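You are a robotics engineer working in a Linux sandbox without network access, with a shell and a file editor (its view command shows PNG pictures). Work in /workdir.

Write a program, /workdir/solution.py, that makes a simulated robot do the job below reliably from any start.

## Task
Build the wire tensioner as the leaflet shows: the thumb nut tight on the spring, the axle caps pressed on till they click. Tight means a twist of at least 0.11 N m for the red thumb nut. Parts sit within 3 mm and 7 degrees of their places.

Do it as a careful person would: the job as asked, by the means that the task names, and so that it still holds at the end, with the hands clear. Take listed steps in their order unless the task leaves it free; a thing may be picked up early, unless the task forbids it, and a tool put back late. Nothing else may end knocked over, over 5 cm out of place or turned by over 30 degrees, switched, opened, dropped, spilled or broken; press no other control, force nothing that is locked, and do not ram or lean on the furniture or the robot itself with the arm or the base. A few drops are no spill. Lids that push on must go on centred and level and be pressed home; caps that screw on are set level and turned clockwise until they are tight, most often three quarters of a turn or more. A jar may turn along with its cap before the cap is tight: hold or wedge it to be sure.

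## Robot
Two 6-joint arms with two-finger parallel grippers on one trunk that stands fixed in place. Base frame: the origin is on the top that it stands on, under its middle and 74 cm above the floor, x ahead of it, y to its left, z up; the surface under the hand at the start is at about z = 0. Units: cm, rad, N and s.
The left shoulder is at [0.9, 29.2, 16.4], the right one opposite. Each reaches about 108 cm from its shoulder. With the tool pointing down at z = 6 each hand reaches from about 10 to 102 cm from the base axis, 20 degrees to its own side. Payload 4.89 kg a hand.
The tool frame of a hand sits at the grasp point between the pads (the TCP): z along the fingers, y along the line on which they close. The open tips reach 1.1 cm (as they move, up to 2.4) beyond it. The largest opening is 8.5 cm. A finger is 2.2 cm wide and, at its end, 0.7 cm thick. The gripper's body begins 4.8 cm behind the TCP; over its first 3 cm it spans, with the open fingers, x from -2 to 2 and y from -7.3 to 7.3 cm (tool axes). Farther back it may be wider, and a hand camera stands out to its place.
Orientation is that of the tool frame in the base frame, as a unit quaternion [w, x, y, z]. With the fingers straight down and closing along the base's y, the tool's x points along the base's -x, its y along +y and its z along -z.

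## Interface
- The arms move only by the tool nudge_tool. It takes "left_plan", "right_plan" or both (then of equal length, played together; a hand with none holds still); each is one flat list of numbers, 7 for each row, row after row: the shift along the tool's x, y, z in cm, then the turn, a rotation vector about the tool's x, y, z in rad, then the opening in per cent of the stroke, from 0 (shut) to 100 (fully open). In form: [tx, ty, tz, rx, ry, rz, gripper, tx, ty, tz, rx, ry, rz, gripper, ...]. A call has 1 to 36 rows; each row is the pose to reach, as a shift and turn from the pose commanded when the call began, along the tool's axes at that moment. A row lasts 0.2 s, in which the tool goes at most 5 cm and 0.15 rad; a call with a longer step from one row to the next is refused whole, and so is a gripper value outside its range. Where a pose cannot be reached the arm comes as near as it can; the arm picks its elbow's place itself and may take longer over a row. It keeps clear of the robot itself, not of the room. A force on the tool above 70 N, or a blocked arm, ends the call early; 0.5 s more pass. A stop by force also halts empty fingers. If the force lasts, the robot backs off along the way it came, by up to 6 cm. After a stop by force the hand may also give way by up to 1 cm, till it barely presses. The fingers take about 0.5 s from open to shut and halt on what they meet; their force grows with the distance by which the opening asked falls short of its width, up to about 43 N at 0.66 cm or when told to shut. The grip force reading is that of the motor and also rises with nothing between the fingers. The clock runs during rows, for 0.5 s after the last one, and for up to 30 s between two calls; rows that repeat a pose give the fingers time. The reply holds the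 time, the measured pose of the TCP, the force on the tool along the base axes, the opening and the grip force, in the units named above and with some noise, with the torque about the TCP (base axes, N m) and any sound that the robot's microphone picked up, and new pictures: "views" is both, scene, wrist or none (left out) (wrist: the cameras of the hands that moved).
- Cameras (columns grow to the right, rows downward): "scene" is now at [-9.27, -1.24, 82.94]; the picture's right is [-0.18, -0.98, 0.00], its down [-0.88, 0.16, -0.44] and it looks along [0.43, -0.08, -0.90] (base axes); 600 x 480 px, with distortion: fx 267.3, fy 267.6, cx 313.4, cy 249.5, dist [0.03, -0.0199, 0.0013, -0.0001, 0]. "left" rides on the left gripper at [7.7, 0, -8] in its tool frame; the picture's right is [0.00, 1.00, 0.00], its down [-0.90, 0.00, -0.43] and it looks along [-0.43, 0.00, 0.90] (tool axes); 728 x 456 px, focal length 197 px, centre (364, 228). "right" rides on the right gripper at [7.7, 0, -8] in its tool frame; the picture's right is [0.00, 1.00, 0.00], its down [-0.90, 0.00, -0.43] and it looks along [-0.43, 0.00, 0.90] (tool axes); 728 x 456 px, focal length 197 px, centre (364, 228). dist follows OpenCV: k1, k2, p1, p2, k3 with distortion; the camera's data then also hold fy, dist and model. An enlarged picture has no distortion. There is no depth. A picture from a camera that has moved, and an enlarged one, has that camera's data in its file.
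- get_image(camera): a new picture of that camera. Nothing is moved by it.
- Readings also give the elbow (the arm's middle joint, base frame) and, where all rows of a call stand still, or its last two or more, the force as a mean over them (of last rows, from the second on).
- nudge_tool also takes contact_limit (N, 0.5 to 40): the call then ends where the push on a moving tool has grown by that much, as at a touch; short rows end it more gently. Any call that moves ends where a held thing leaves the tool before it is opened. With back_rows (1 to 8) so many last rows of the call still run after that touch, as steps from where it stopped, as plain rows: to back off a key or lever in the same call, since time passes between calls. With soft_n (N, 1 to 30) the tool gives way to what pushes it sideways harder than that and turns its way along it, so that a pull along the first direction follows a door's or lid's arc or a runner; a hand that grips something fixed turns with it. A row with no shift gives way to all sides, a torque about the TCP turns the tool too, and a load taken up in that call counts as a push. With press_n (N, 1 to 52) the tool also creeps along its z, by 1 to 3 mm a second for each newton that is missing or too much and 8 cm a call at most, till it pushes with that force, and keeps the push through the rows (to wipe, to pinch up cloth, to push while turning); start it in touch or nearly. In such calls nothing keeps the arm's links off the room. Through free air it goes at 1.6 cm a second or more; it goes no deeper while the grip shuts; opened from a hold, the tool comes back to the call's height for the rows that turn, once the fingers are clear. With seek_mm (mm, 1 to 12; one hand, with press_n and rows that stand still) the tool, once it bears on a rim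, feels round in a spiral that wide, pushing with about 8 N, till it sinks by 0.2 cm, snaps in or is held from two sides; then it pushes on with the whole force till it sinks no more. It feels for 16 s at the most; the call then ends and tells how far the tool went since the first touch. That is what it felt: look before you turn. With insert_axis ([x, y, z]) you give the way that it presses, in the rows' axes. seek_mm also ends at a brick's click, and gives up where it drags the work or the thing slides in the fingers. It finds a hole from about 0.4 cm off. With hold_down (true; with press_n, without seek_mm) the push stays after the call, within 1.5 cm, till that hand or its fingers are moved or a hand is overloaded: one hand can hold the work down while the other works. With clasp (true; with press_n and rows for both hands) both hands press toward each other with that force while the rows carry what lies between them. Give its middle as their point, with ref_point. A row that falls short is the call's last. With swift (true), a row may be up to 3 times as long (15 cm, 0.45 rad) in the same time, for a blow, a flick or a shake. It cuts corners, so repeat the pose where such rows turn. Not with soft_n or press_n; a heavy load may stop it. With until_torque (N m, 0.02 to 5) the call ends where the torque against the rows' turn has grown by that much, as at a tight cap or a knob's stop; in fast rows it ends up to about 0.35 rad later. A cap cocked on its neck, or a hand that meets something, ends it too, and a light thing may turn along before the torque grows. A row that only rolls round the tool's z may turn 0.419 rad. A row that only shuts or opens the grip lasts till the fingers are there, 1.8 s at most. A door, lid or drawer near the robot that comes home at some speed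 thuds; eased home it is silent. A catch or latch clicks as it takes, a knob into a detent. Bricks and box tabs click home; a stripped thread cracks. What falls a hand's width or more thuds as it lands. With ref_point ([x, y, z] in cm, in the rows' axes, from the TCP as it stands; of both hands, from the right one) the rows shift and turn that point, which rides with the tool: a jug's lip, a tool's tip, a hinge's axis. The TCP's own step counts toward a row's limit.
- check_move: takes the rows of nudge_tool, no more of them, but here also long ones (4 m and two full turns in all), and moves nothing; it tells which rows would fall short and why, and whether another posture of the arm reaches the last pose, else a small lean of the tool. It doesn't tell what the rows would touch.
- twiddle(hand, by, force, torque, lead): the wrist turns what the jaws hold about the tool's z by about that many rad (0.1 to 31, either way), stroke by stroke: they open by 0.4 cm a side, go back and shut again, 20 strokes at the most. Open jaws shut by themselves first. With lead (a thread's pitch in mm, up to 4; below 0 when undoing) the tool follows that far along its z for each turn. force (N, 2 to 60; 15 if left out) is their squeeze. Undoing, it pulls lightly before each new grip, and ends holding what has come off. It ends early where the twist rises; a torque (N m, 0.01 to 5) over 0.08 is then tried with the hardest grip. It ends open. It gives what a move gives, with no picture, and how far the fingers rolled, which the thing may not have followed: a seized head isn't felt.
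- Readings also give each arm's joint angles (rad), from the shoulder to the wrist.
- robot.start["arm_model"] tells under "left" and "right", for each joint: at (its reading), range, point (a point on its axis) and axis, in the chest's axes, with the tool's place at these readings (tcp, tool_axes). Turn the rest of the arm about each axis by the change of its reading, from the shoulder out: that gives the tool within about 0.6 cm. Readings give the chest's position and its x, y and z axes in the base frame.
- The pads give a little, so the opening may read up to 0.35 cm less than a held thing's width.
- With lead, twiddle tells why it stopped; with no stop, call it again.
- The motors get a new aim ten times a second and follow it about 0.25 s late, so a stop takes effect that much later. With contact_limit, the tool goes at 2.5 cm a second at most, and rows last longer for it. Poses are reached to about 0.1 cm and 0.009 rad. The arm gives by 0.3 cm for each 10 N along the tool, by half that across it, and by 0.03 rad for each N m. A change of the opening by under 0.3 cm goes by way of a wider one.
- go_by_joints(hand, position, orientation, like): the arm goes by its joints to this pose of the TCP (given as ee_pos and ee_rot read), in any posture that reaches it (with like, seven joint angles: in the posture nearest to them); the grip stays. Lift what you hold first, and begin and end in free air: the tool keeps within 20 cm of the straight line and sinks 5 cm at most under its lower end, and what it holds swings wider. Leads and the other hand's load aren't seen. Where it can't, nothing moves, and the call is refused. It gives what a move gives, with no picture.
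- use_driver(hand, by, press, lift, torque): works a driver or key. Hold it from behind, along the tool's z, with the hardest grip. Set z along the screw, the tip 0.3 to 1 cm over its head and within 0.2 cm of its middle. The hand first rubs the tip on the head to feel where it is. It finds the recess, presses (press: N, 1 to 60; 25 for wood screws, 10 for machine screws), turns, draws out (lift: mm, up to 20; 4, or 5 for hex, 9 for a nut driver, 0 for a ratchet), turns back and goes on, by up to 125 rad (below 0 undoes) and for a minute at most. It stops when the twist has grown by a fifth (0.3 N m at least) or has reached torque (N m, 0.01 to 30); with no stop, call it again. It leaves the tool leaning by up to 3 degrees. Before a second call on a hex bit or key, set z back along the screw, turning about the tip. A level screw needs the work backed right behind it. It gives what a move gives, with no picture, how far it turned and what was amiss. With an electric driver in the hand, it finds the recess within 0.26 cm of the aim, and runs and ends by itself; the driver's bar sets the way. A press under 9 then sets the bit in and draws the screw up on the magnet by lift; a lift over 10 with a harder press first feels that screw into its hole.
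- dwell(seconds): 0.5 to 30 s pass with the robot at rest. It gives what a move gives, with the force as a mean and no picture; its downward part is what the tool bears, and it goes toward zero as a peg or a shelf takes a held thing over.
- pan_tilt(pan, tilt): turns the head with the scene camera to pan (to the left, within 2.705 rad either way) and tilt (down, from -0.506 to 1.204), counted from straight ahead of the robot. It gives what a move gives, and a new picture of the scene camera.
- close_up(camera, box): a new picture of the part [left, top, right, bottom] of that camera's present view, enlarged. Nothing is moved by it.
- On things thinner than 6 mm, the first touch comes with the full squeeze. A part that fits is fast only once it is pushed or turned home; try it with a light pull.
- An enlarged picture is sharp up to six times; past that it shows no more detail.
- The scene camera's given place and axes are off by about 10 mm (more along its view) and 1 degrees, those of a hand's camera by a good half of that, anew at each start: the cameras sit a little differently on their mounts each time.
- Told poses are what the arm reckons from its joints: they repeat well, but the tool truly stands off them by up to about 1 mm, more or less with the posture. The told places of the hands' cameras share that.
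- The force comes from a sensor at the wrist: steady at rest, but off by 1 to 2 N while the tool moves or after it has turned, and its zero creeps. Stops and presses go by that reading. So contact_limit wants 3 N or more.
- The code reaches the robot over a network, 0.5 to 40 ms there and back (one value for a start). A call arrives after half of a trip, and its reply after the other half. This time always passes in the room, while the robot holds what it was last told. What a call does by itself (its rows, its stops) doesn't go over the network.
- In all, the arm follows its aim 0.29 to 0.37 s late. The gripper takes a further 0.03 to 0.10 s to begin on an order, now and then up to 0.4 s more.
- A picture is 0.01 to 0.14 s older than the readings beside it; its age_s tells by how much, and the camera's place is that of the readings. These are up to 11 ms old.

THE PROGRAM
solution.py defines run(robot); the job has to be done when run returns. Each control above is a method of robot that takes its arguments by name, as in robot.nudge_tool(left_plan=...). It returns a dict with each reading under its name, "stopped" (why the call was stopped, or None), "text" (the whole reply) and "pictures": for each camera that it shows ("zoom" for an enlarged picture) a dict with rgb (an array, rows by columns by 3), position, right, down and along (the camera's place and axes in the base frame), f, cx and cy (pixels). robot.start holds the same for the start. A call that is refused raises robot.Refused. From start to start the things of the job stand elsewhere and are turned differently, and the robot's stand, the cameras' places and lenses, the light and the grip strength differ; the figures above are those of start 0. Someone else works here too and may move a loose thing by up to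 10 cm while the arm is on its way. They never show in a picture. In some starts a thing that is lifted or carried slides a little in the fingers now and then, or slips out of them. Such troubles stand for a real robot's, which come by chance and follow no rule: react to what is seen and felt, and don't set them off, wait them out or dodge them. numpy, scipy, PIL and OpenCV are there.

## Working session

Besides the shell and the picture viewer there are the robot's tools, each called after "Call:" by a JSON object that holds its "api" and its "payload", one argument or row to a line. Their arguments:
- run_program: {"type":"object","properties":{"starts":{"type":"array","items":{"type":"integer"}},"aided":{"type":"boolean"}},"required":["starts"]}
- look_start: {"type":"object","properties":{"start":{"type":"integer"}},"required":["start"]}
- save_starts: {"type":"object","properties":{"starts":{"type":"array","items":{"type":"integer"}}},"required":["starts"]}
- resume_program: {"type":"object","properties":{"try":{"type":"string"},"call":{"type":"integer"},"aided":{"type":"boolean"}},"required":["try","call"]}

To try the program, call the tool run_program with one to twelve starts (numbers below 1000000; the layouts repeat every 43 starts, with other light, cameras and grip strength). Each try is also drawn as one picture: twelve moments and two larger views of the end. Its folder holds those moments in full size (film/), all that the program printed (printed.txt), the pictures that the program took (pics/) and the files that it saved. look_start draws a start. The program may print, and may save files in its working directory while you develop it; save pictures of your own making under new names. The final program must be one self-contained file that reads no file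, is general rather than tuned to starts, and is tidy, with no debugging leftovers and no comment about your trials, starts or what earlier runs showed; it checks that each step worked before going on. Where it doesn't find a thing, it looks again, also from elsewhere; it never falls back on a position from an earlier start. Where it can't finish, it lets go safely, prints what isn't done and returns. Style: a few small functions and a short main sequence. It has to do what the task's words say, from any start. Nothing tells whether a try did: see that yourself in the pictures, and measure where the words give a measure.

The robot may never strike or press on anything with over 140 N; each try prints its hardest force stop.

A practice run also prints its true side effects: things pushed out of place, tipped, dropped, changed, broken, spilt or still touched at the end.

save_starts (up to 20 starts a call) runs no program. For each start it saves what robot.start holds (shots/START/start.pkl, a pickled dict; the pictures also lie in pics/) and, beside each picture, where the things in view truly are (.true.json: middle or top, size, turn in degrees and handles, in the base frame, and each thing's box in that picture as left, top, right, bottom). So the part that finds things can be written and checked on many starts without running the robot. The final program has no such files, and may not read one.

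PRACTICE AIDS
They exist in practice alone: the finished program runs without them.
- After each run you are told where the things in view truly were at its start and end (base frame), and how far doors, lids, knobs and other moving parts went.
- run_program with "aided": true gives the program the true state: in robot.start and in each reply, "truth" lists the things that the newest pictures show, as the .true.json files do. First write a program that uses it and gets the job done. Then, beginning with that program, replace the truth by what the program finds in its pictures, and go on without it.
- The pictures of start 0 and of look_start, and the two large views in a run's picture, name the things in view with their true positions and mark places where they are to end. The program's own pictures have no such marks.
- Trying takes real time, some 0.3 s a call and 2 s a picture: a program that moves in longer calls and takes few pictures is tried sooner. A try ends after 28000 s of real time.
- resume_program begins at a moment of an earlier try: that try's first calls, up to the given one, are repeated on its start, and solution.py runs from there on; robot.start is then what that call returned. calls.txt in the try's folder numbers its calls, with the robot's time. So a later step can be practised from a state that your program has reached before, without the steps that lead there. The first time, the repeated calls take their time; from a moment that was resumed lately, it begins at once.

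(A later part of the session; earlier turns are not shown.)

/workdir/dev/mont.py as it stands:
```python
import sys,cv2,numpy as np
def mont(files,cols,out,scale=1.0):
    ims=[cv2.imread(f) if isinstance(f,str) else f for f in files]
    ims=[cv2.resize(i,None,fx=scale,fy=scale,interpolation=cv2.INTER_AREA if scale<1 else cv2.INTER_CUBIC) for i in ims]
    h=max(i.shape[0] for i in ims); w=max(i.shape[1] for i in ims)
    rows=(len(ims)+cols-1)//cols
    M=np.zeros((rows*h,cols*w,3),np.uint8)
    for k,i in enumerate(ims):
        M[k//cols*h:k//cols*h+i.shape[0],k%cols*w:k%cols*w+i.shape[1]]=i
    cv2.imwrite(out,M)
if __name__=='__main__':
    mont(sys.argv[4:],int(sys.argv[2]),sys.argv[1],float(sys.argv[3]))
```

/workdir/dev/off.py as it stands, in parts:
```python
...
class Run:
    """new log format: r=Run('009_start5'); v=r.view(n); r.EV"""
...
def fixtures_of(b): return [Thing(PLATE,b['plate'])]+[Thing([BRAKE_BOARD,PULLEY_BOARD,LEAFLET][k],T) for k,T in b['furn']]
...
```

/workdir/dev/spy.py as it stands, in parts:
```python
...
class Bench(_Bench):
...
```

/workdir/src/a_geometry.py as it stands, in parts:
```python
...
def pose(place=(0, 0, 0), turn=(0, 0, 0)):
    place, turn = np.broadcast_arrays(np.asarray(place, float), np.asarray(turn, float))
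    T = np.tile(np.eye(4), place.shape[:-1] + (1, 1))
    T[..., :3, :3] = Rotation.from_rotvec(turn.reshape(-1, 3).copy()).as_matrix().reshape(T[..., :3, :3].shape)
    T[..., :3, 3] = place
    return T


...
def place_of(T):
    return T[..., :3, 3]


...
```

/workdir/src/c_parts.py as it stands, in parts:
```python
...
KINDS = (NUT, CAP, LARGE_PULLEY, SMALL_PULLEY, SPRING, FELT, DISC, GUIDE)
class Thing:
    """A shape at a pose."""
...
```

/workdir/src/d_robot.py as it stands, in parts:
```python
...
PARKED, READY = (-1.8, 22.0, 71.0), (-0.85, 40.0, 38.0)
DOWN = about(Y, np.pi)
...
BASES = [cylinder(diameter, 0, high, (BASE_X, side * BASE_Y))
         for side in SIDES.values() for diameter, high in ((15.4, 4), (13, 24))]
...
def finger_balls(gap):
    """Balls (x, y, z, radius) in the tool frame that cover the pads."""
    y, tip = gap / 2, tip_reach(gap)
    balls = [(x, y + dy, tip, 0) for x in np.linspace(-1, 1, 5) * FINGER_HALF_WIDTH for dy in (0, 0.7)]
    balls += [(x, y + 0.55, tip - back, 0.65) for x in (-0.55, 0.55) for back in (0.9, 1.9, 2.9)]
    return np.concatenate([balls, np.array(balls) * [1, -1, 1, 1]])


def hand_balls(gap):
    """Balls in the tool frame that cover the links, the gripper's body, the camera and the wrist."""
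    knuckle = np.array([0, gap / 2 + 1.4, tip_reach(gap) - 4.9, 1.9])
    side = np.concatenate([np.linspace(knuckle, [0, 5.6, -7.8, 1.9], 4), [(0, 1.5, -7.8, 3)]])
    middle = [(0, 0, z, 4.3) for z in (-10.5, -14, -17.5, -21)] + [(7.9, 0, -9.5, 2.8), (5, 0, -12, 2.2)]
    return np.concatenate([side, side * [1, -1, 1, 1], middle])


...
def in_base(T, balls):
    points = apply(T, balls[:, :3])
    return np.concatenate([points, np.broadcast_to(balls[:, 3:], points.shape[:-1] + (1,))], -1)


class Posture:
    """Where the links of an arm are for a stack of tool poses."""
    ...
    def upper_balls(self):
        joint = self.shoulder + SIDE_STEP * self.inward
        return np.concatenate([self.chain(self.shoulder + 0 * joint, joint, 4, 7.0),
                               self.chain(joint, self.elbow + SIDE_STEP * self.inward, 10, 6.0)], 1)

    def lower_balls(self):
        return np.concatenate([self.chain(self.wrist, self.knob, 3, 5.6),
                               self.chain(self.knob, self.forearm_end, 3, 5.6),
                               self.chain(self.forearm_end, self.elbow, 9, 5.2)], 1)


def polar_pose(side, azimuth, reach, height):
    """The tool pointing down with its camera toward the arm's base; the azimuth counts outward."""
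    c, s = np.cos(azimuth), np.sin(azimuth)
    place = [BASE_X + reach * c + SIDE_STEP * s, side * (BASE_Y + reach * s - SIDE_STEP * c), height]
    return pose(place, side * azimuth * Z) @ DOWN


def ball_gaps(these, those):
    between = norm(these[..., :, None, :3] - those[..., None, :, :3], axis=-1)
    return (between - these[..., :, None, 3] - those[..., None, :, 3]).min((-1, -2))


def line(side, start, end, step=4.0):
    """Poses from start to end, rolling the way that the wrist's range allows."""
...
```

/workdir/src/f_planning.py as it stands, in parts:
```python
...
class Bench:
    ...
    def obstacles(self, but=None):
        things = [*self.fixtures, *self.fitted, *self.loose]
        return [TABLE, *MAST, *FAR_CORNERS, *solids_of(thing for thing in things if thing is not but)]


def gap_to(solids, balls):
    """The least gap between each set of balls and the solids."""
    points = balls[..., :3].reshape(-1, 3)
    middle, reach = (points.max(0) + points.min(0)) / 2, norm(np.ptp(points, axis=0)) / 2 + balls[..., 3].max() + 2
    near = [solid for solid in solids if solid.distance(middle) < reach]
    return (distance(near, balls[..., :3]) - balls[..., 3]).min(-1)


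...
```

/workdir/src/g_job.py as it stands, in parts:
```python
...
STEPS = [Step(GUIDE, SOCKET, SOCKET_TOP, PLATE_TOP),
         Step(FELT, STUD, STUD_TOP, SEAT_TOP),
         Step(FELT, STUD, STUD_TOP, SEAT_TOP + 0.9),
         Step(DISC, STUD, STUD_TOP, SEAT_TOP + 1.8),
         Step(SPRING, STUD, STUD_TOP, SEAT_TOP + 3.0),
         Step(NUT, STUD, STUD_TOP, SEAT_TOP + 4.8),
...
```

Call:
{"api": "run_program", "payload": {
  "starts": [7,11,19,1,14,0],
  "aided": true
}}

```text
start 7: the program crashed; ended at 30 s after 10 calls; force stops 0; side effects: none; picture: runs/010_start7/film.png
truly, at the start (base frame, cm): felt pad middle [14.6, 29.9, 0.5], turned 73.0 degrees; felt pad middle [38.5, 29.0, 0.5], turned 4.0 degrees; pressure disc middle [10.9, -8.8, 0.6], turned -128.0 degrees; brake spring middle [15.3, 16.6, 0.9], turned -25.0 degrees; large wire pulley middle [29.2, -38.6, 0.6], turned 124.0 degrees; small wire pulley middle [34.3, -13.6, 1.4], turned 109.0 degrees; wire guide middle [10.7, -17.5, 1.8], turned -68.0 degrees; red thumb nut middle [32.0, 29.3, 1.5], turned -57.0 degrees; axle cap middle [48.1, -27.8, 0.8], turned 8.0 degrees; axle cap middle [23.4, -11.5, 0.7], turned 2.0 degrees; tensioner leaflet middle [51.9, 1.1, 13.3], turned -83.0 degrees; tensioner plate middle [27.0, -1.0, 4.1], turned -90.0 degrees; flux tin middle [59.0, -59.0, 1.8], turned -78.0 degrees; grease tin middle [66.0, -51.0, 3.0], turned -78.0 degrees; brake board middle [27.0, 20.5, 0.8], turned -90.0 degrees; pulley board middle [27.0, -22.5, 1.1], turned -90.0 degrees
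truly, at the end (base frame, cm): felt pad middle [14.6, 29.9, 0.5], turned 73.0 degrees; felt pad middle [38.5, 29.0, 0.5], turned 4.0 degrees; pressure disc middle [10.9, -8.8, 0.6], turned -128.0 degrees; brake spring middle [15.3, 16.6, 0.9], turned -25.0 degrees; large wire pulley middle [29.2, -38.6, 0.6], turned 124.0 degrees; small wire pulley middle [34.3, -13.6, 1.4], turned 109.0 degrees; wire guide middle [10.7, -17.5, 1.8], turned -68.0 degrees; red thumb nut middle [32.0, 29.3, 1.5], turned -57.0 degrees; axle cap middle [48.1, -27.8, 0.8], turned 8.0 degrees; axle cap middle [23.4, -11.5, 0.7], turned 2.0 degrees; tensioner plate middle [27.0, -1.0, 4.1], turned -90.0 degrees; tensioner leaflet middle [51.9, 1.1, 13.3], turned -83.0 degrees; brake board middle [27.0, 20.5, 0.8], turned -90.0 degrees; pulley board middle [27.0, -22.5, 1.1], turned -90.0 degrees
Traceback (most recent call last):
  File "solution.py", line 1529, in run
    try: _run(Spy(robot))
         ~~~~^^^^^^^^^^^^
  File "solution.py", line 1448, in run
    if all(persist(bench, get_bearings, arm) for arm in bench.arms):
       ~~~^^^^^^^^^^^^^^^^^^^^^^^^^^^^^^^^^^^^^^^^^^^^^^^^^^^^^^^^^
  File "solution.py", line 1448, in <genexpr>
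    if all(persist(bench, get_bearings, arm) for arm in bench.arms):
           ~~~~~~~^^^^^^^^^^^^^^^^^^^^^^^^^^
  File "solution.py", line 1434, in persist
    job(bench, argument)
    ~~~^^^^^^^^^^^^^^^^^
  File "solution.py", line 1424, in get_bearings
    if calibrate(bench, find_plate(arm)):
                        ~~~~~~~~~~^^^^^
  File "solution.py", line 1493, in f
    try: r=g(*a,**k)
           ~^^^^^^^^
  File "solution.py", line 1022, in find_plate
    arm.table = table_colour(arm.view())
                             ~~~~~~~~^^
  File "solution.py", line 589, in view
    return View(self.reply["pictures"][self.name], self)
  File "solution.py", line 1464, in __init__
    _View.__init__(s,pic,arm); b=ST['bench']
    ~~~~~~~~~~~~~~^^^^^^^^^^^
  File "solution.py", line 148, in __init__
    self.gripper = [solid.moved(self.tool) for solid in gripper_solids(arm.read("finger_gap"))]
                                                                       ~~~~~~~~^^^^^^^^^^^^^^
  File "solution.py", line 503, in read
    return self.reply[f"{self.name}_{what}"]
           ~~~~~~~~~~^^^^^^^^^^^^^^^^^^^^^^^
KeyError: 'left_finger_gap'

start 11: the program crashed; ended at 27 s after 10 calls; force stops 0; side effects: none; picture: runs/010_start11/film.png
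truly, at the start (base frame, cm): felt pad middle [26.9, 35.9, 1.1], turned 101.0 degrees; felt pad middle [35.1, 24.3, 1.3], turned 111.0 degrees; pressure disc middle [13.5, 15.9, 0.6], turned 73.0 degrees; brake spring middle [17.6, 3.0, 0.9], turned 68.0 degrees; large wire pulley middle [23.6, -22.9, 1.4], turned -102.0 degrees; small wire pulley middle [2.5, -15.7, 0.6], turned 11.0 degrees; wire guide middle [34.2, -30.3, 0.5], turned -108.0 degrees; red thumb nut middle [37.0, 9.8, 0.7], turned -2.0 degrees; axle cap middle [36.3, -13.7, 1.6], turned 137.0 degrees; axle cap middle [25.8, -29.4, 0.8], turned 175.0 degrees; tensioner leaflet middle [52.5, 3.1, 13.3], turned -89.0 degrees; pulley board middle [29.1, -16.0, 1.1], turned -91.0 degrees; varnish tin middle [64.0, 57.0, 6.0], turned -78.0 degrees; grease tin middle [66.0, -46.0, 3.0], turned -78.0 degrees; flux tin middle [59.0, -54.0, 1.8], turned -78.0 degrees; brake board middle [27.0, 25.5, 0.8], turned -90.0 degrees
truly, at the end (base frame, cm): felt pad middle [26.9, 35.9, 1.1], turned 101.0 degrees; felt pad middle [35.1, 24.3, 1.3], turned 111.0 degrees; pressure disc middle [13.5, 15.9, 0.6], turned 73.0 degrees; brake spring middle [17.6, 3.0, 0.9], turned 68.0 degrees; large wire pulley middle [23.6, -22.9, 1.4], turned -102.0 degrees; small wire pulley middle [2.5, -15.7, 0.6], turned 11.0 degrees; wire guide middle [34.2, -30.3, 0.5], turned -108.0 degrees; red thumb nut middle [37.0, 9.8, 0.7], turned -2.0 degrees; axle cap middle [36.3, -13.7, 1.6], turned 137.0 degrees; axle cap middle [25.8, -29.4, 0.8], turned 175.0 degrees; tensioner plate middle [27.0, 4.0, 4.1], turned -90.0 degrees; tensioner leaflet middle [52.5, 3.1, 13.3], turned -89.0 degrees; pulley board middle [29.1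, -16.0, 1.1], turned -91.0 degrees; brake board middle [27.0, 25.5, 0.8], turned -90.0 degrees
Traceback (most recent call last):
  File "solution.py", line 1529, in run
    try: _run(Spy(robot))
         ~~~~^^^^^^^^^^^^
  File "solution.py", line 1448, in run
    if all(persist(bench, get_bearings, arm) for arm in bench.arms):
       ~~~^^^^^^^^^^^^^^^^^^^^^^^^^^^^^^^^^^^^^^^^^^^^^^^^^^^^^^^^^
  File "solution.py", line 1448, in <genexpr>
    if all(persist(bench, get_bearings, arm) for arm in bench.arms):
           ~~~~~~~^^^^^^^^^^^^^^^^^^^^^^^^^^
  File "solution.py", line 1434, in persist
    job(bench, argument)
    ~~~^^^^^^^^^^^^^^^^^
  File "solution.py", line 1424, in get_bearings
    if calibrate(bench, find_plate(arm)):
                        ~~~~~~~~~~^^^^^
  File "solution.py", line 1493, in f
    try: r=g(*a,**k)
           ~^^^^^^^^
  File "solution.py", line 1022, in find_plate
    arm.table = table_colour(arm.view())
                             ~~~~~~~~^^
  File "solution.py", line 589, in view
    return View(self.reply["pictures"][self.name], self)
  File "solution.py", line 1464, in __init__
    _View.__init__(s,pic,arm); b=ST['bench']
    ~~~~~~~~~~~~~~^^^^^^^^^^^
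  File "solution.py", line 148, in __init__
    self.gripper = [solid.moved(self.tool) for solid in gripper_solids(arm.read("finger_gap"))]
                                                                       ~~~~~~~~^^^^^^^^^^^^^^
  File "solution.py", line 503, in read
    return self.reply[f"{self.name}_{what}"]
           ~~~~~~~~~~^^^^^^^^^^^^^^^^^^^^^^^
KeyError: 'left_finger_gap'

start 19: the program crashed; ended at 28 s after 10 calls; force stops 0; side effects: none; picture: runs/010_start19/film.png
truly, at the start (base frame, cm): felt pad middle [12.7, 6.1, 0.5], turned -40.0 degrees; felt pad middle [26.6, 25.0, 1.3], turned -13.0 degrees; pressure disc middle [25.9, 18.3, 1.4], turned -169.0 degrees; large wire pulley middle [13.9, -8.2, 0.6], turned 139.0 degrees; small wire pulley middle [32.5, -19.7, 1.4], turned 137.0 degrees; wire guide middle [27.8, -20.6, 2.6], turned 93.0 degrees; red thumb nut middle [12.3, 22.4, 0.7], turned 86.0 degrees; axle cap middle [21.4, -25.0, 1.6], turned 61.0 degrees; axle cap middle [25.5, -32.5, 0.7], turned -174.0 degrees; tensioner leaflet middle [51.8, -2.1, 13.3], turned -97.0 degrees; grease tin middle [66.0, -51.0, 3.0], turned -78.0 degrees; flux tin middle [59.0, -59.0, 1.8], turned -78.0 degrees; pulley board middle [28.4, -21.6, 1.1], turned -93.0 degrees
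truly, at the end (base frame, cm): felt pad middle [12.7, 6.1, 0.5], turned -40.0 degrees; felt pad middle [26.6, 25.0, 1.3], turned -13.0 degrees; pressure disc middle [25.9, 18.3, 1.4], turned -169.0 degrees; brake spring middle [9.8, 30.8, 0.9], turned 80.0 degrees; large wire pulley middle [13.9, -8.2, 0.6], turned 139.0 degrees; small wire pulley middle [32.5, -19.7, 1.4], turned 137.0 degrees; wire guide middle [27.8, -20.6, 2.6], turned 93.0 degrees; red thumb nut middle [12.3, 22.4, 0.7], turned 86.0 degrees; axle cap middle [21.4, -25.0, 1.6], turned 61.0 degrees; axle cap middle [25.5, -32.5, 0.7], turned -174.0 degrees; tensioner plate middle [27.0, -1.0, 4.1], turned -90.0 degrees; tensioner leaflet middle [51.8, -2.1, 13.3], turned -97.0 degrees; brake board middle [27.0, 20.5, 0.8], turned -90.0 degrees; pulley board middle [28.4, -21.6, 1.1], turned -93.0 degrees
Traceback (most recent call last):
  File "solution.py", line 1529, in run
    try: _run(Spy(robot))
         ~~~~^^^^^^^^^^^^
  File "solution.py", line 1448, in run
    if all(persist(bench, get_bearings, arm) for arm in bench.arms):
       ~~~^^^^^^^^^^^^^^^^^^^^^^^^^^^^^^^^^^^^^^^^^^^^^^^^^^^^^^^^^
  File "solution.py", line 1448, in <genexpr>
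    if all(persist(bench, get_bearings, arm) for arm in bench.arms):
           ~~~~~~~^^^^^^^^^^^^^^^^^^^^^^^^^^
  File "solution.py", line 1434, in persist
    job(bench, argument)
    ~~~^^^^^^^^^^^^^^^^^
  File "solution.py", line 1424, in get_bearings
    if calibrate(bench, find_plate(arm)):
                        ~~~~~~~~~~^^^^^
  File "solution.py", line 1493, in f
    try: r=g(*a,**k)
           ~^^^^^^^^
  File "solution.py", line 1022, in find_plate
    arm.table = table_colour(arm.view())
                             ~~~~~~~~^^
  File "solution.py", line 589, in view
    return View(self.reply["pictures"][self.name], self)
  File "solution.py", line 1464, in __init__
    _View.__init__(s,pic,arm); b=ST['bench']
    ~~~~~~~~~~~~~~^^^^^^^^^^^
  File "solution.py", line 148, in __init__
    self.gripper = [solid.moved(self.tool) for solid in gripper_solids(arm.read("finger_gap"))]
                                                                       ~~~~~~~~^^^^^^^^^^^^^^
  File "solution.py", line 503, in read
    return self.reply[f"{self.name}_{what}"]
           ~~~~~~~~~~^^^^^^^^^^^^^^^^^^^^^^^
KeyError: 'left_finger_gap'

start 1: the program crashed; ended at 26 s after 10 calls; force stops 0; side effects: none; picture: runs/010_start1/film.png
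truly, at the start (base frame, cm): felt pad middle [20.6, 27.1, 1.3], turned 140.0 degrees; felt pad middle [-4.1, 16.6, 0.5], turned 20.0 degrees; pressure disc middle [25.8, 12.8, 1.4], turned 143.0 degrees; brake spring middle [19.3, 12.2, 1.7], turned 35.0 degrees; large wire pulley middle [24.7, -40.4, 0.6], turned -180.0 degrees; small wire pulley middle [10.8, -25.1, 1.4], turned 161.0 degrees; wire guide middle [20.9, -18.1, 2.6], turned 81.0 degrees; red thumb nut middle [-0.6, -8.3, 0.7], turned -137.0 degrees; axle cap middle [28.6, -30.4, 0.8], turned 92.0 degrees; tensioner leaflet middle [43.5, 1.2, 13.3], turned -97.0 degrees; grease tin middle [56.0, -51.0, 3.0], turned -78.0 degrees; flux tin middle [49.0, -59.0, 1.8], turned -78.0 degrees; pulley board middle [16.8, -23.6, 1.1], turned -89.0 degrees
truly, at the end (base frame, cm): felt pad middle [20.6, 27.1, 1.3], turned 140.0 degrees; felt pad middle [-4.1, 16.6, 0.5], turned 20.0 degrees; pressure disc middle [25.8, 12.8, 1.4], turned 143.0 degrees; brake spring middle [19.3, 12.2, 1.7], turned 35.0 degrees; large wire pulley middle [24.7, -40.4, 0.6], turned -180.0 degrees; small wire pulley middle [10.8, -25.1, 1.4], turned 161.0 degrees; wire guide middle [20.9, -18.1, 2.6], turned 81.0 degrees; red thumb nut middle [-0.6, -8.3, 0.7], turned -137.0 degrees; axle cap middle [28.6, -30.4, 0.8], turned 92.0 degrees; axle cap middle [4.0, -25.9, 0.8], turned -124.0 degrees; tensioner leaflet middle [43.5, 1.2, 13.3], turned -97.0 degrees; tensioner plate middle [17.0, -1.0, 4.1], turned -90.0 degrees; brake board middle [19.2, 21.9, 0.8], turned -87.0 degrees; pulley board middle [16.8, -23.6, 1.1], turned -89.0 degrees
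Traceback (most recent call last):
  File "solution.py", line 1529, in run
    try: _run(Spy(robot))
         ~~~~^^^^^^^^^^^^
  File "solution.py", line 1448, in run
    if all(persist(bench, get_bearings, arm) for arm in bench.arms):
       ~~~^^^^^^^^^^^^^^^^^^^^^^^^^^^^^^^^^^^^^^^^^^^^^^^^^^^^^^^^^
  File "solution.py", line 1448, in <genexpr>
    if all(persist(bench, get_bearings, arm) for arm in bench.arms):
           ~~~~~~~^^^^^^^^^^^^^^^^^^^^^^^^^^
  File "solution.py", line 1434, in persist
    job(bench, argument)
    ~~~^^^^^^^^^^^^^^^^^
  File "solution.py", line 1424, in get_bearings
    if calibrate(bench, find_plate(arm)):
                        ~~~~~~~~~~^^^^^
  File "solution.py", line 1493, in f
    try: r=g(*a,**k)
           ~^^^^^^^^
  File "solution.py", line 1022, in find_plate
    arm.table = table_colour(arm.view())
                             ~~~~~~~~^^
  File "solution.py", line 589, in view
    return View(self.reply["pictures"][self.name], self)
  File "solution.py", line 1464, in __init__
    _View.__init__(s,pic,arm); b=ST['bench']
    ~~~~~~~~~~~~~~^^^^^^^^^^^
  File "solution.py", line 148, in __init__
    self.gripper = [solid.moved(self.tool) for solid in gripper_solids(arm.read("finger_gap"))]
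                                                                       ~~~~~~~~^^^^^^^^^^^^^^
  File "solution.py", line 503, in read
    return self.reply[f"{self.name}_{what}"]
           ~~~~~~~~~~^^^^^^^^^^^^^^^^^^^^^^^
KeyError: 'left_finger_gap'

start 14: the program crashed; ended at 27 s after 10 calls; force stops 0; side effects: none; picture: runs/010_start14/film.png
truly, at the start (base frame, cm): felt pad middle [23.1, 25.0, 1.3], turned 122.0 degrees; felt pad middle [42.8, 41.0, 0.5], turned -160.0 degrees; pressure disc middle [5.1, 29.0, 0.6], turned 128.0 degrees; brake spring middle [12.0, 15.5, 0.9], turned -23.0 degrees; large wire pulley middle [31.4, -17.1, 1.4], turned -45.0 degrees; small wire pulley middle [24.7, -2.5, 1.4], turned 100.0 degrees; wire guide middle [38.8, -9.8, 1.8], turned 159.0 degrees; red thumb nut middle [23.7, 46.7, 0.7], turned -8.0 degrees; axle cap middle [18.6, 9.9, 0.8], turned -172.0 degrees; axle cap middle [12.1, -28.1, 0.8], turned -158.0 degrees; tensioner leaflet middle [53.2, 9.9, 13.3], turned -90.0 degrees; varnish tin middle [64.0, 62.0, 6.0], turned -78.0 degrees; brake board middle [27.5, 30.0, 0.8], turned -92.0 degrees; pulley board middle [26.4, -12.3, 1.1], turned -88.0 degrees; tensioner plate middle [27.0, 9.0, 4.1], turned -90.0 degrees
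truly, at the end (base frame, cm): felt pad middle [23.1, 25.0, 1.3], turned 122.0 degrees; felt pad middle [42.8, 41.0, 0.5], turned -160.0 degrees; pressure disc middle [5.1, 29.0, 0.6], turned 128.0 degrees; brake spring middle [12.0, 15.5, 0.9], turned -23.0 degrees; large wire pulley middle [31.4, -17.1, 1.4], turned -45.0 degrees; small wire pulley middle [24.7, -2.5, 1.4], turned 100.0 degrees; wire guide middle [38.8, -9.8, 1.8], turned 159.0 degrees; red thumb nut middle [23.7, 46.7, 0.7], turned -8.0 degrees; axle cap middle [18.6, 9.9, 0.8], turned -172.0 degrees; axle cap middle [12.1, -28.1, 0.8], turned -158.0 degrees; tensioner plate middle [27.0, 9.0, 4.1], turned -90.0 degrees; pulley board middle [26.4, -12.3, 1.1], turned -88.0 degrees; tensioner leaflet middle [53.2, 9.9, 13.3], turned -90.0 degrees; brake board middle [27.5, 30.0, 0.8], turned -92.0 degrees
Traceback (most recent call last):
  File "solution.py", line 1529, in run
    try: _run(Spy(robot))
         ~~~~^^^^^^^^^^^^
  File "solution.py", line 1448, in run
    if all(persist(bench, get_bearings, arm) for arm in bench.arms):
       ~~~^^^^^^^^^^^^^^^^^^^^^^^^^^^^^^^^^^^^^^^^^^^^^^^^^^^^^^^^^
  File "solution.py", line 1448, in <genexpr>
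    if all(persist(bench, get_bearings, arm) for arm in bench.arms):
           ~~~~~~~^^^^^^^^^^^^^^^^^^^^^^^^^^
  File "solution.py", line 1434, in persist
    job(bench, argument)
    ~~~^^^^^^^^^^^^^^^^^
  File "solution.py", line 1424, in get_bearings
    if calibrate(bench, find_plate(arm)):
                        ~~~~~~~~~~^^^^^
  File "solution.py", line 1493, in f
    try: r=g(*a,**k)
           ~^^^^^^^^
  File "solution.py", line 1022, in find_plate
    arm.table = table_colour(arm.view())
                             ~~~~~~~~^^
  File "solution.py", line 589, in view
    return View(self.reply["pictures"][self.name], self)
  File "solution.py", line 1464, in __init__
    _View.__init__(s,pic,arm); b=ST['bench']
    ~~~~~~~~~~~~~~^^^^^^^^^^^
  File "solution.py", line 148, in __init__
    self.gripper = [solid.moved(self.tool) for solid in gripper_solids(arm.read("finger_gap"))]
                                                                       ~~~~~~~~^^^^^^^^^^^^^^
  File "solution.py", line 503, in read
    return self.reply[f"{self.name}_{what}"]
           ~~~~~~~~~~^^^^^^^^^^^^^^^^^^^^^^^
KeyError: 'left_finger_gap'

start 0: the program crashed; ended at 26 s after 10 calls; force stops 0; side effects: none; picture: runs/010_start0/film.png
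truly, at the start (base frame, cm): felt pad middle [25.3, 31.4, 1.3], turned -178.0 degrees; felt pad middle [14.8, 30.5, 0.9], turned 4.0 degrees; pressure disc middle [48.1, 27.7, 0.6], turned -47.0 degrees; brake spring middle [38.2, 2.9, 0.9], turned 117.0 degrees; large wire pulley middle [16.5, -27.9, 1.2], turned 49.0 degrees; small wire pulley middle [21.8, -16.5, 1.4], turned 126.0 degrees; wire guide middle [27.7, -21.6, 2.6], turned 92.0 degrees; red thumb nut middle [16.9, 4.6, 0.7], turned 128.0 degrees; tensioner leaflet middle [53.1, -2.6, 13.3], turned -97.0 degrees; grease tin middle [66.0, -51.0, 3.0], turned -78.0 degrees; flux tin middle [59.0, -59.0, 1.8], turned -78.0 degrees; pulley board middle [25.9, -20.9, 1.1], turned -91.0 degrees; tensioner plate middle [27.0, -1.0, 4.1], turned -90.0 degrees
truly, at the end (base frame, cm): felt pad middle [25.3, 31.4, 1.3], turned -178.0 degrees; felt pad middle [14.8, 30.5, 0.9], turned 4.0 degrees; pressure disc middle [48.1, 27.7, 0.6], turned -47.0 degrees; brake spring middle [38.2, 2.9, 0.9], turned 117.0 degrees; large wire pulley middle [16.5, -27.9, 1.2], turned 49.0 degrees; small wire pulley middle [21.8, -16.5, 1.4], turned 126.0 degrees; wire guide middle [27.7, -21.6, 2.6], turned 92.0 degrees; red thumb nut middle [16.9, 4.6, 0.7], turned 128.0 degrees; axle cap middle [20.1, -38.7, 0.8], turned 71.0 degrees; axle cap middle [23.6, -38.8, 0.8], turned -38.0 degrees; tensioner plate middle [27.0, -1.0, 4.1], turned -90.0 degrees; tensioner leaflet middle [53.1, -2.6, 13.3], turned -97.0 degrees; pulley board middle [25.9, -20.9, 1.1], turned -91.0 degrees; brake board middle [25.3, 21.9, 0.8], turned -86.0 degrees
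Traceback (most recent call last):
  File "solution.py", line 1529, in run
    try: _run(Spy(robot))
         ~~~~^^^^^^^^^^^^
  File "solution.py", line 1448, in run
    if all(persist(bench, get_bearings, arm) for arm in bench.arms):
       ~~~^^^^^^^^^^^^^^^^^^^^^^^^^^^^^^^^^^^^^^^^^^^^^^^^^^^^^^^^^
  File "solution.py", line 1448, in <genexpr>
    if all(persist(bench, get_bearings, arm) for arm in bench.arms):
           ~~~~~~~^^^^^^^^^^^^^^^^^^^^^^^^^^
  File "solution.py", line 1434, in persist
    job(bench, argument)
    ~~~^^^^^^^^^^^^^^^^^
  File "solution.py", line 1424, in get_bearings
    if calibrate(bench, find_plate(arm)):
                        ~~~~~~~~~~^^^^^
  File "solution.py", line 1493, in f
    try: r=g(*a,**k)
           ~^^^^^^^^
  File "solution.py", line 1022, in find_plate
    arm.table = table_colour(arm.view())
                             ~~~~~~~~^^
  File "solution.py", line 589, in view
    return View(self.reply["pictures"][self.name], self)
  File "solution.py", line 1464, in __init__
    _View.__init__(s,pic,arm); b=ST['bench']
    ~~~~~~~~~~~~~~^^^^^^^^^^^
  File "solution.py", line 148, in __init__
    self.gripper = [solid.moved(self.tool) for solid in gripper_solids(arm.read("finger_gap"))]
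                                                                       ~~~~~~~~^^^^^^^^^^^^^^
  File "solution.py", line 503, in read
    return self.reply[f"{self.name}_{what}"]
           ~~~~~~~~~~^^^^^^^^^^^^^^^^^^^^^^^
KeyError: 'left_finger_gap'
```

```bash
cd /workdir && ls -d runs/01*
```

```text
runs/010_start0
runs/010_start1
runs/010_start11
runs/010_start14
runs/010_start19
runs/010_start7
```

Call:
{"api": "run_program", "payload": {
  "starts": [11],
  "aided": true
}}

```text
start 11: the program ran to its end; ended at 1098 s after 388 calls; force stops 0; side effects: none; picture: runs/011_start11/film.png
truly, at the start (base frame, cm): felt pad middle [26.9, 35.9, 1.1], turned 101.0 degrees; felt pad middle [35.1, 24.3, 1.3], turned 111.0 degrees; pressure disc middle [13.5, 15.9, 0.6], turned 73.0 degrees; brake spring middle [17.6, 3.0, 0.9], turned 68.0 degrees; large wire pulley middle [23.6, -22.9, 1.4], turned -102.0 degrees; small wire pulley middle [2.5, -15.7, 0.6], turned 11.0 degrees; wire guide middle [34.2, -30.3, 0.5], turned -108.0 degrees; red thumb nut middle [37.0, 9.8, 0.7], turned -2.0 degrees; axle cap middle [36.3, -13.7, 1.6], turned 137.0 degrees; axle cap middle [25.8, -29.4, 0.8], turned 175.0 degrees; tensioner leaflet middle [52.5, 3.1, 13.3], turned -89.0 degrees; pulley board middle [29.1, -16.0, 1.1], turned -91.0 degrees; varnish tin middle [64.0, 57.0, 6.0], turned -78.0 degrees; grease tin middle [66.0, -46.0, 3.0], turned -78.0 degrees; flux tin middle [59.0, -54.0, 1.8], turned -78.0 degrees; brake board middle [27.0, 25.5, 0.8], turned -90.0 degrees
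truly, at the end (base frame, cm): felt pad middle [28.3, 6.9, 3.5], turned 99.0 degrees; felt pad middle [28.3, 6.9, 2.6], turned 111.0 degrees; pressure disc middle [28.3, 7.0, 4.6], turned 49.0 degrees; brake spring middle [28.2, 6.9, 6.1], turned 62.0 degrees; large wire pulley middle [23.6, -22.9, 1.4], turned -102.0 degrees; small wire pulley middle [2.5, -15.7, 0.6], turned 11.0 degrees; wire guide middle [24.5, 10.5, 3.4], turned -90.0 degrees; red thumb nut middle [28.3, 7.0, 7.6], turned -22.0 degrees; axle cap middle [36.3, -13.7, 1.6], turned 137.0 degrees; axle cap middle [25.8, -29.4, 0.8], turned 175.0 degrees; tensioner plate middle [26.9, 3.9, 4.1], turned -89.0 degrees; pulley board middle [29.1, -16.0, 1.1], turned -91.0 degrees; tensioner leaflet middle [52.5, 3.1, 13.3], turned -89.0 degrees
setback: there is no way to take the pressure disc
setback: the right arm finds no way
setback: the right arm finds no way
setback: the right arm finds no way
setback: the right arm finds no way
setback: the right arm finds no way
setback: the right arm finds no way
setback: the right arm finds no way
not done: large pulley, small pulley, axle cap, axle cap
```

```bash
cd /workdir && cat > dev/lg.sh <<'E'
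#!/bin/bash
# compact log view: dev/lg.sh 011_start11 [from] [to]
sed -n "${2:-1},${3:-9999}p" /workdir/runs/$1/log.txt | sed -e 's/row [0-9]* ([a-z]* hand): //; s/it sank and bears again, or is held from two sides/SANK/; s/the [a-z]* tool went since the first touch://; s/nudge_t //; s/\[.contact_limit.\] //; s/\[.press_n., .seek_mm.\]/seek/; s/true tilt/tt/g; s/  */ /g; s/\[ /[/g; s/array//; s/hand would fall short: row [0-9, ]*//; s/; another posture.*//' | cut -c1-${W:-200}
E
chmod +x dev/lg.sh; dev/lg.sh 011_start11
```

```text
 7 23 use left
 29 56 calibrate left True [27.13 3.53 -1.52] [27.02 4.03 0. ] -1.570 [0.29 0.68 -1.43]
 33 63 furniture [([27.0, 25.7], -90, 0.53), ([29.1, -16.0], -91, 0.55), ([52.4, 3.3], -89, 0.67)]
 45 72 renew #0 survey 4.8s axle cap 0.64 [25.9 -29.4 1. ] tilt 15 err [0.07 -0. 0.21] tt 0 | axle cap 0.60 [36.3 -13.6 1.6] tilt 0 err [-0.04 0.11 0. ] tt 0 | large pulley 0.59 [23.6 -22.8 1.4] tilt 
 45 72 no route to [22.33 3.11 38. ]
 49 91 use right
 71 123 calibrate right True [27.04 3.55 0.45] [27.02 4.13 0. ] -1.572 [0.54 -0.27 0.45]
 75 131 furniture [([26.9, 25.7], -90, 0.58), ([29.1, -15.9], -91, 0.6), ([52.5, 3.3], -89, 0.67)]
 87 139 renew #1 survey 2.4s felt pad 0.70 [35.1 24.4 1.2] tilt 0 err [-0.03 0.15 -0.06] tt 0 | thumb nut 0.68 [37. 9.9 0.6] tilt 0 err [-0.03 0.12 -0.07] tt 0 | felt pad 0.64 [26.9 36.1 1. ] tilt 24 
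 87 139 ===== wire guide real 163
 94 153 renew #2 inspect 1.6s wire guide 0.53 [34.2 -30.2 0.6] tilt 90 err [0.01 0.06 0.05] tt 90 | wire guide 0.16 [26. -29.3 1.8] tilt 0 FALSE
 94 153 way ('right', 5) 0.9s
102 164 held 0.10 [-0.01 0. 0.06] [-0. 0.02 0. ] 0.48 pic 33
102 164 pick (([-0.71, 0. , 2.19]), 'pitch 88', 'lean 0', 'gap', 2.01)
105 169 held 0.07 [-0.04 -0.01 0.05] [-0. -0. 0.] 0.51 pic 34
106 173 touch [14.6, -4.53, 2.68]
116 185 renew #3 inspect 2.4s spring 0.54 [17.6 3.1 0.9] tilt 0 err [-0.04 0.12 -0.02] tt 0 | wire guide 0.54 [14.1 -4. 0.6] tilt 90 err [0.03 0.13 0.05] tt 90 | wire guide 0.22 [22.8 2.3 0.5] tilt 89
116 185 way ('right', 0) 1.1s
125 203 held 0.05 [0.03 -0.01 0.02] [0. 0.01 0. ] 0.48 pic 38
125 203 pick (([-0.63, -0.01, 2.98]), 'pitch 59', 'lean 29', 'gap', 2.01)
128 208 held 0.15 [0.13 -0. 0.02] [-0. 0.02 0. ] 0.45 pic 39
129 208 plate [-0.05 0.05] -0.003 0.56 pic 40
131 211 touch [24.62, 13.12, 6.78]
132 231 seek [-0.13, 0.0, -0.2] [24.47, 13.04, 5.26]
135 234 plate [-0.06 0. ] 0.009 0.55 pic 41
136 234 foot 0.0 0.41 pic 42
136 234 ===== felt pad real 273
143 244 renew #4 inspect 0.3s felt pad 0.67 [35.1 24.4 1.2] tilt 0 err [0.01 0.13 -0.06] tt 0
143 244 way ('right', 0) 0.7s
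151 254 held 0.20 [-0.19 -0.01 0.03] [-0. -0.01 -0. ] 0.43 pic 46
151 254 pick (([-0.18, -0.01, 2.14]), 'pitch 0', 'lean 0', 'gap', 3.37)
154 256 held 0.04 [-0.02 -0. 0.03] [-0. -0. -0.] 0.37 pic 47
155 256 plate [0.04 -0.07] 0.002 0.60 pic 48
157 259 touch [28.33, 7.28, 10.66]
158 267 seek SANK [-0.02, -0.17, -5.91] [28.31, 7.12, 4.75]
161 271 plate [-0.02 0.01] 0.001 0.53 pic 49
162 271 foot 0.0 0.50 pic 50
162 271 ===== felt pad real 320
169 280 renew #5 inspect 0.3s felt pad 0.69 [26.9 36. 1.1] tilt 25 err [0. 0.08 0.04] tt 25
169 280 way ('right', 0) 0.6s
177 290 held 0.08 [0.02 -0.02 0.03] [-0. 0.02 -0. ] 0.47 pic 54
177 290 pick (([0.07, -0.02, 2.21]), 'pitch 16', 'lean 10', 'gap', 3.37)
180 294 held 0.05 [-0.03 -0.01 0.03] [0. -0. -0.] 0.45 pic 55
181 294 plate [0.01 0.01] 0.002 0.56 pic 56
183 296 touch [28.33, 6.58, 10.65]
184 317 seek [-0.05, -0.27, -0.02] [28.31, 6.36, 5.7]
187 321 plate [-0.06 -0.04] 0.002 0.56 pic 57
188 321 foot -0.15 0.40 pic 58
188 321 ===== pressure disc real 398
195 331 renew #6 inspect 1.4s pressure disc 0.29 [13.5 16. -0.1] tilt 174 err [0.02 0.06 -0.68] tt 0
195 331 !! TROUBLE in build/fetch/best_way : there is no way to take the pressure disc
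197 336 ===== pressure disc real 414
197 336 no route to [22.33 -3.11 38. ]
201 355 use left
201 355 no route to [2.83 -17.52 8.24]
201 355 no route to [3.6 -17.37 8.24]
201 355 no route to [4.25 -16.94 8.24]
201 355 no route to [4.68 -16.29 8.24]
201 355 no route to [4.83 -15.52 8.24]
201 355 no route to [2.07 -17.37 8.24]
206 385 use right
206 385 no route to [4.35 -11.84 7.34]
209 392 no route to [-6.72 -15.52 11.67]
209 392 no route to [-6. -11.86 11.67]
209 392 no route to [-9.13 -10.57 16.62]
209 392 no route to [-4.47 -15.52 8.36]
209 392 no route to [-3.91 -12.73 8.36]
212 413 renew #7 inspect 0.9s small pulley 0.37 [2.5 -15.5 0.6] tilt 0 err [0.05 0.17 0. ] tt 0
220 426 renew #8 inspect 1.4s pressure disc 0.46 [13.5 16. 0.6] tilt 0 err [-0.03 0.14 0. ] tt 0
220 426 way ('right', 0) 0.3s
228 437 held 0.12 [-0.06 -0.01 0.03] [-0. 0.04 -0. ] 0.56 pic 66
228 437 pick (([-0.07, -0.01, 2.2 ]), 'pitch 2', 'lean 0', 'gap', 2.01)
231 440 held 0.03 [-0. -0. 0.01] [-0. 0.01 -0. ] 0.54 pic 67
232 440 plate [-0.02 -0.03] -0.001 0.58 pic 68
234 442 touch [28.42, 7.02, 10.86]
235 447 seek SANK [-0.07, -0.01, -4.05] [28.39, 7.01, 6.77]
238 451 plate [-0.01 -0. ] -0.000 0.59 pic 69
239 451 foot 0.15 0.43 pic 70
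239 451 ===== spring real 556
246 459 renew #9 inspect 0.6s spring 0.48 [17.6 3.1 0.9] tilt 0 err [-0.02 0.09 -0.02] tt 0
246 459 way ('right', 0) 1.1s
254 471 held 0.08 [-0.08 -0.01 -0. ] [0. -0.01 -0. ] 0.47 pic 74
254 471 pick (([-0.02, -0.01, 1.95]), 'pitch 0', 'lean 0', 'gap', 1.36)
257 473 held 0.01 [-0.01 0. -0.01] [0. 0. 0.] 0.46 pic 75
258 473 plate [0.04 -0. ] -0.001 0.56 pic 76
260 479 touch [28.32, 7.04, 8.01]
263 482 plate [0. -0.01] 0.000 0.57 pic 77
264 482 foot -0.05 0.54 pic 78
264 482 ===== thumb nut real 598
270 489 renew #10 inspect 0.3s thumb nut 0.67 [37. 9.9 0.6] tilt 0 err [-0.02 0.11 -0.07] tt 0
270 489 way ('right', 0) 1.9s
278 501 held 0.06 [-0. -0.01 -0.03] [0. 0.02 0. ] 0.70 pic 82
278 501 pick (([0.02, -0.01, 1.94]), 'pitch 1', 'lean 0', 'gap', 2.4)
281 503 held 0.02 [0. -0.01 0.01] [-0. 0.01 -0. ] 0.72 pic 83
282 503 plate [-0.04 0.02] 0.001 0.59 pic 84
284 506 touch [28.28, 7.03, 10.64]
285 511 seek SANK [-0.01, -0.07, -0.48] [28.28, 6.96, 10.14]
290 515 plate [-0. -0.] -0.001 0.59 pic 85
291 515 foot 0.65 0.78 pic 86
294 584 plate [0.03 -0.03] 0.000 0.54 pic 87
295 584 foot 0.25 0.68 pic 88
298 646 plate [0.01 0.01] -0.001 0.55 pic 89
299 646 foot 0.0 0.67 pic 90
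301 680 twiddle ['hand', 'by', 'force', 'torque', 'lead'] the twist at the wrist rose to the torque asked for [28.33, 6.98, 9.6]
302 680 plate [0.03 0.04] -0.001 0.53 pic 91
303 680 foot 0.05 0.76 pic 92
305 684 ===== large pulley real 942
305 684 no route to [22.33 -3.11 38. ]
309 699 use left
309 699 no route to [24.37 -24.67 8.4 ]
309 699 no route to [25.02 -24.23 8.4 ]
309 699 no route to [23.61 -24.82 8.4 ]
309 699 no route to [25.45 -23.58 8.4 ]
309 699 no route to [22.84 -24.67 8.4 ]
309 699 no route to [25.61 -22.82 8.4 ]
314 727 use right
314 727 no route to [25.45 -22.05 8.4 ]
314 727 no route to [25.61 -22.82 8.4 ]
314 727 no route to [25.45 -23.58 8.4 ]
314 727 no route to [25.02 -24.23 8.4 ]
314 727 no route to [24.37 -24.67 8.4 ]
314 727 no route to [23.61 -24.82 8.4 ]
314 727 !! TROUBLE in build/fetch/inspect : the right arm finds no way
316 743 ===== large pulley real 1013
321 755 use left
321 755 no route to [24.37 -24.67 8.4 ]
321 755 no route to [25.02 -24.23 8.4 ]
321 755 no route to [23.61 -24.82 8.4 ]
321 755 no route to [25.45 -23.58 8.4 ]
321 755 no route to [22.84 -24.67 8.4 ]
321 755 no route to [25.61 -22.82 8.4 ]
326 784 use right
326 784 no route to [25.45 -22.05 8.4 ]
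326 784 no route to [25.61 -22.82 8.4 ]
326 784 no route to [25.45 -23.58 8.4 ]
326 784 no route to [25.02 -24.23 8.4 ]
326 784 no route to [24.37 -24.67 8.4 ]
326 784 no route to [23.61 -24.82 8.4 ]
326 784 !! TROUBLE in build/fetch/inspect : the right arm finds no way
328 801 ===== large pulley real 1085
328 801 no route to [22.33 -3.11 38. ]
331 812 use left
331 812 no route to [24.37 -24.67 8.4 ]
331 812 no route to [25.02 -24.23 8.4 ]
331 812 no route to [23.61 -24.82 8.4 ]
331 812 no route to [25.45 -23.58 8.4 ]
331 812 no route to [22.84 -24.67 8.4 ]
331 812 no route to [25.61 -22.82 8.4 ]
336 843 use right
336 843 no route to [25.45 -22.05 8.4 ]
336 843 no route to [25.61 -22.82 8.4 ]
336 843 no route to [25.45 -23.58 8.4 ]
336 843 no route to [25.02 -24.23 8.4 ]
336 843 no route to [24.37 -24.67 8.4 ]
336 843 no route to [23.61 -24.82 8.4 ]
336 843 !! TROUBLE in build/fetch/inspect : the right arm finds no way
338 860 ===== large pulley real 1159
343 872 use left
343 872 no route to [24.37 -24.67 8.4 ]
343 872 no route to [25.02 -24.23 8.4 ]
343 872 no route to [23.61 -24.82 8.4 ]
343 872 no route to [25.45 -23.58 8.4 ]
343 872 no route to [22.84 -24.67 8.4 ]
343 872 no route to [25.61 -22.82 8.4 ]
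348 902 use right
348 902 no route to [25.45 -22.05 8.4 ]
348 902 no route to [25.61 -22.82 8.4 ]
348 902 no route to [25.45 -23.58 8.4 ]
348 902 no route to [25.02 -24.23 8.4 ]
348 902 no route to [24.37 -24.67 8.4 ]
348 902 no route to [23.61 -24.82 8.4 ]
348 902 !! TROUBLE in build/fetch/inspect : the right arm finds no way
350 919 ===== large pulley real 1231
355 930 use left
355 930 no route to [24.37 -24.67 8.4 ]
355 930 no route to [25.02 -24.23 8.4 ]
355 930 no route to [23.61 -24.82 8.4 ]
355 930 no route to [25.45 -23.58 8.4 ]
355 930 no route to [22.84 -24.67 8.4 ]
355 930 no route to [25.61 -22.82 8.4 ]
360 962 use right
360 962 no route to [25.45 -22.05 8.4 ]
360 962 no route to [25.61 -22.82 8.4 ]
360 962 no route to [25.45 -23.58 8.4 ]
360 962 no route to [25.02 -24.23 8.4 ]
360 962 no route to [24.37 -24.67 8.4 ]
360 962 no route to [23.61 -24.82 8.4 ]
360 962 !! TROUBLE in build/fetch/inspect : the right arm finds no way
362 978 ===== large pulley real 1306
367 990 use left
367 990 no route to [24.37 -24.67 8.4 ]
367 990 no route to [25.02 -24.23 8.4 ]
367 990 no route to [23.61 -24.82 8.4 ]
367 990 no route to [25.45 -23.58 8.4 ]
367 990 no route to [22.84 -24.67 8.4 ]
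367 990 no route to [25.61 -22.82 8.4 ]
372 1020 use right
372 1020 no route to [25.45 -22.05 8.4 ]
372 1020 no route to [25.61 -22.82 8.4 ]
372 1020 no route to [25.45 -23.58 8.4 ]
372 1020 no route to [25.02 -24.23 8.4 ]
372 1020 no route to [24.37 -24.67 8.4 ]
372 1020 no route to [23.61 -24.82 8.4 ]
372 1020 !! TROUBLE in build/fetch/inspect : the right arm finds no way
374 1036 ===== large pulley real 1376
379 1047 use left
379 1047 no route to [24.37 -24.67 8.4 ]
379 1047 no route to [25.02 -24.23 8.4 ]
379 1047 no route to [23.61 -24.82 8.4 ]
379 1047 no route to [25.45 -23.58 8.4 ]
379 1047 no route to [22.84 -24.67 8.4 ]
379 1047 no route to [25.61 -22.82 8.4 ]
384 1078 use right
384 1078 no route to [25.45 -22.05 8.4 ]
384 1078 no route to [25.61 -22.82 8.4 ]
384 1078 no route to [25.45 -23.58 8.4 ]
384 1078 no route to [25.02 -24.23 8.4 ]
384 1078 no route to [24.37 -24.67 8.4 ]
384 1078 no route to [23.61 -24.82 8.4 ]
384 1078 !! TROUBLE in build/fetch/inspect : the right arm finds no way
388 1097 END done 6 real 1454 pics 93
```

```bash
cd /workdir/dev && cat > v5.py <<'E'
from off import *
r=Run('011_start11'); b=r.L[-1]['bench']
class Rb:
    start={}
B=Bench(Rb); 
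for a in B.arms: a.plate=b['plate']
B.furniture=fixtures_of(b)[1:]; B.done=STEPS[:b['done']]; B.loose=[Thing(KINDS[k],T,s) for k,T,s in b['loose']]
print([(t.shape.name,t.place.round(1),round(t.score,2)) for t in B.loose])
def parts(arm,T,solids,gap=8.5):
    posture, parked = Posture(arm.side, T), Posture(-arm.side, polar_pose(-arm.side, *PARKED)[None])
    hand, upper = in_base(T, hand_balls(gap)), posture.upper_balls()
    moving = np.concatenate([hand, posture.lower_balls()], 1)
    return np.array([posture.possible,posture.elbow[:,1],posture.roll,gap_to(solids + BASES, in_base(T, finger_balls(gap))) - 0.1, gap_to(solids, moving) - 0.3, gap_to(solids, upper) - 1,
            gap_to(BASES, moving) - 1, ball_gaps(hand, upper) - 1, 54 - (np.abs(hand[..., 1]) + hand[..., 3]).max(1),
            ball_gaps(moving, np.concatenate([parked.upper_balls(), parked.lower_balls()], 1)) - 1]).T
np.set_printoptions(precision=1)
for a in B.arms:
    B.arm=a; S=polar_pose(a.side,*READY)
    G=pose([24.37,-24.67,8.4])@DOWN
    p=np.concatenate([[S],line(a.side,S,G,6)]); print(a.name); print(np.hstack([place_of(p),parts(a,p,B.obstacles())]))
E
python3 v5.py
```

```text
[('small pulley', array([  2.5, -15.5,   0.6]), np.float64(0.37)), ('wire guide', array([22.8,  2.3,  0.5]), np.float64(0.22)), ('wire guide', array([ 26. , -29.3,   1.8]), np.float64(0.16)), ('axle cap', array([ 36.3, -13.6,   1.6]), np.float64(0.6)), ('large pulley', array([ 23.6, -22.8,   1.4]), np.float64(0.59)), ('wire guide', array([ 28.4, -23. ,   2.6]), np.float64(0.33))]
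left
[[ 22.3   3.1  38.    0.   48.7   0.   20.3  10.8  22.9  27.8  28.1  42.2  34.7]
 [ 22.6  -0.9  33.8   1.   46.1  -0.2  20.6  13.7  23.5  28.2  29.5  46.8  32.7]
 [ 22.9  -4.8  29.5   1.   42.7  -0.3  20.5  16.2  24.   27.4  31.3  42.6  29.2]
 [ 23.2  -8.8  25.3   1.   38.8  -0.5  19.5  16.   22.6  22.9  33.6  38.3  24.3]
 [ 23.5 -12.8  21.1   1.   34.5  -0.7  16.8  16.5  19.2  19.1  36.1  34.1  19.9]
 [ 23.8 -16.7  16.9   1.   29.9  -0.8  12.1  15.   15.7  16.3  38.3  29.9  16.2]
 [ 24.1 -20.7  12.6   1.   25.3  -1.    8.   11.   12.5  14.   38.3  25.8  13.5]
 [ 24.4 -24.7   8.4   1.   20.9  -1.1   3.6   6.5   9.7   9.9  38.2  21.8   9.5]]
right
[[ 22.3  -3.1  38.    0.  -48.7  -0.   26.7  10.8  22.9  27.8  28.1  42.2  34.7]
 [ 22.6  -6.2  33.8   0.  -50.6   0.1  23.1  13.1  22.3  27.1  25.9  39.8  38.9]
 [ 22.9  -9.3  29.5   0.  -51.8   0.1  20.   16.4  21.7  24.2  23.   37.4  41.6]
 [ 23.2 -12.3  25.3   0.  -52.3   0.2  17.9  19.5  21.   20.2  19.3  34.8  43.1]
 [ 23.5 -15.4  21.1   0.  -52.2   0.2  15.8  17.8  20.3  16.6  14.7  31.4  45.2]
 [ 23.8 -18.5  16.9   0.  -51.1   0.2  11.4  14.3  19.7  13.   10.3  28.1  47.7]
 [ 24.1 -21.6  12.6   0.  -49.2   0.2   7.7  10.8  19.2   8.1   6.3  24.9  50.6]
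 [ 24.4 -24.7   8.4   1.  -46.4   0.2   3.6   6.5  19.    3.3   3.   21.8  53.9]]
```

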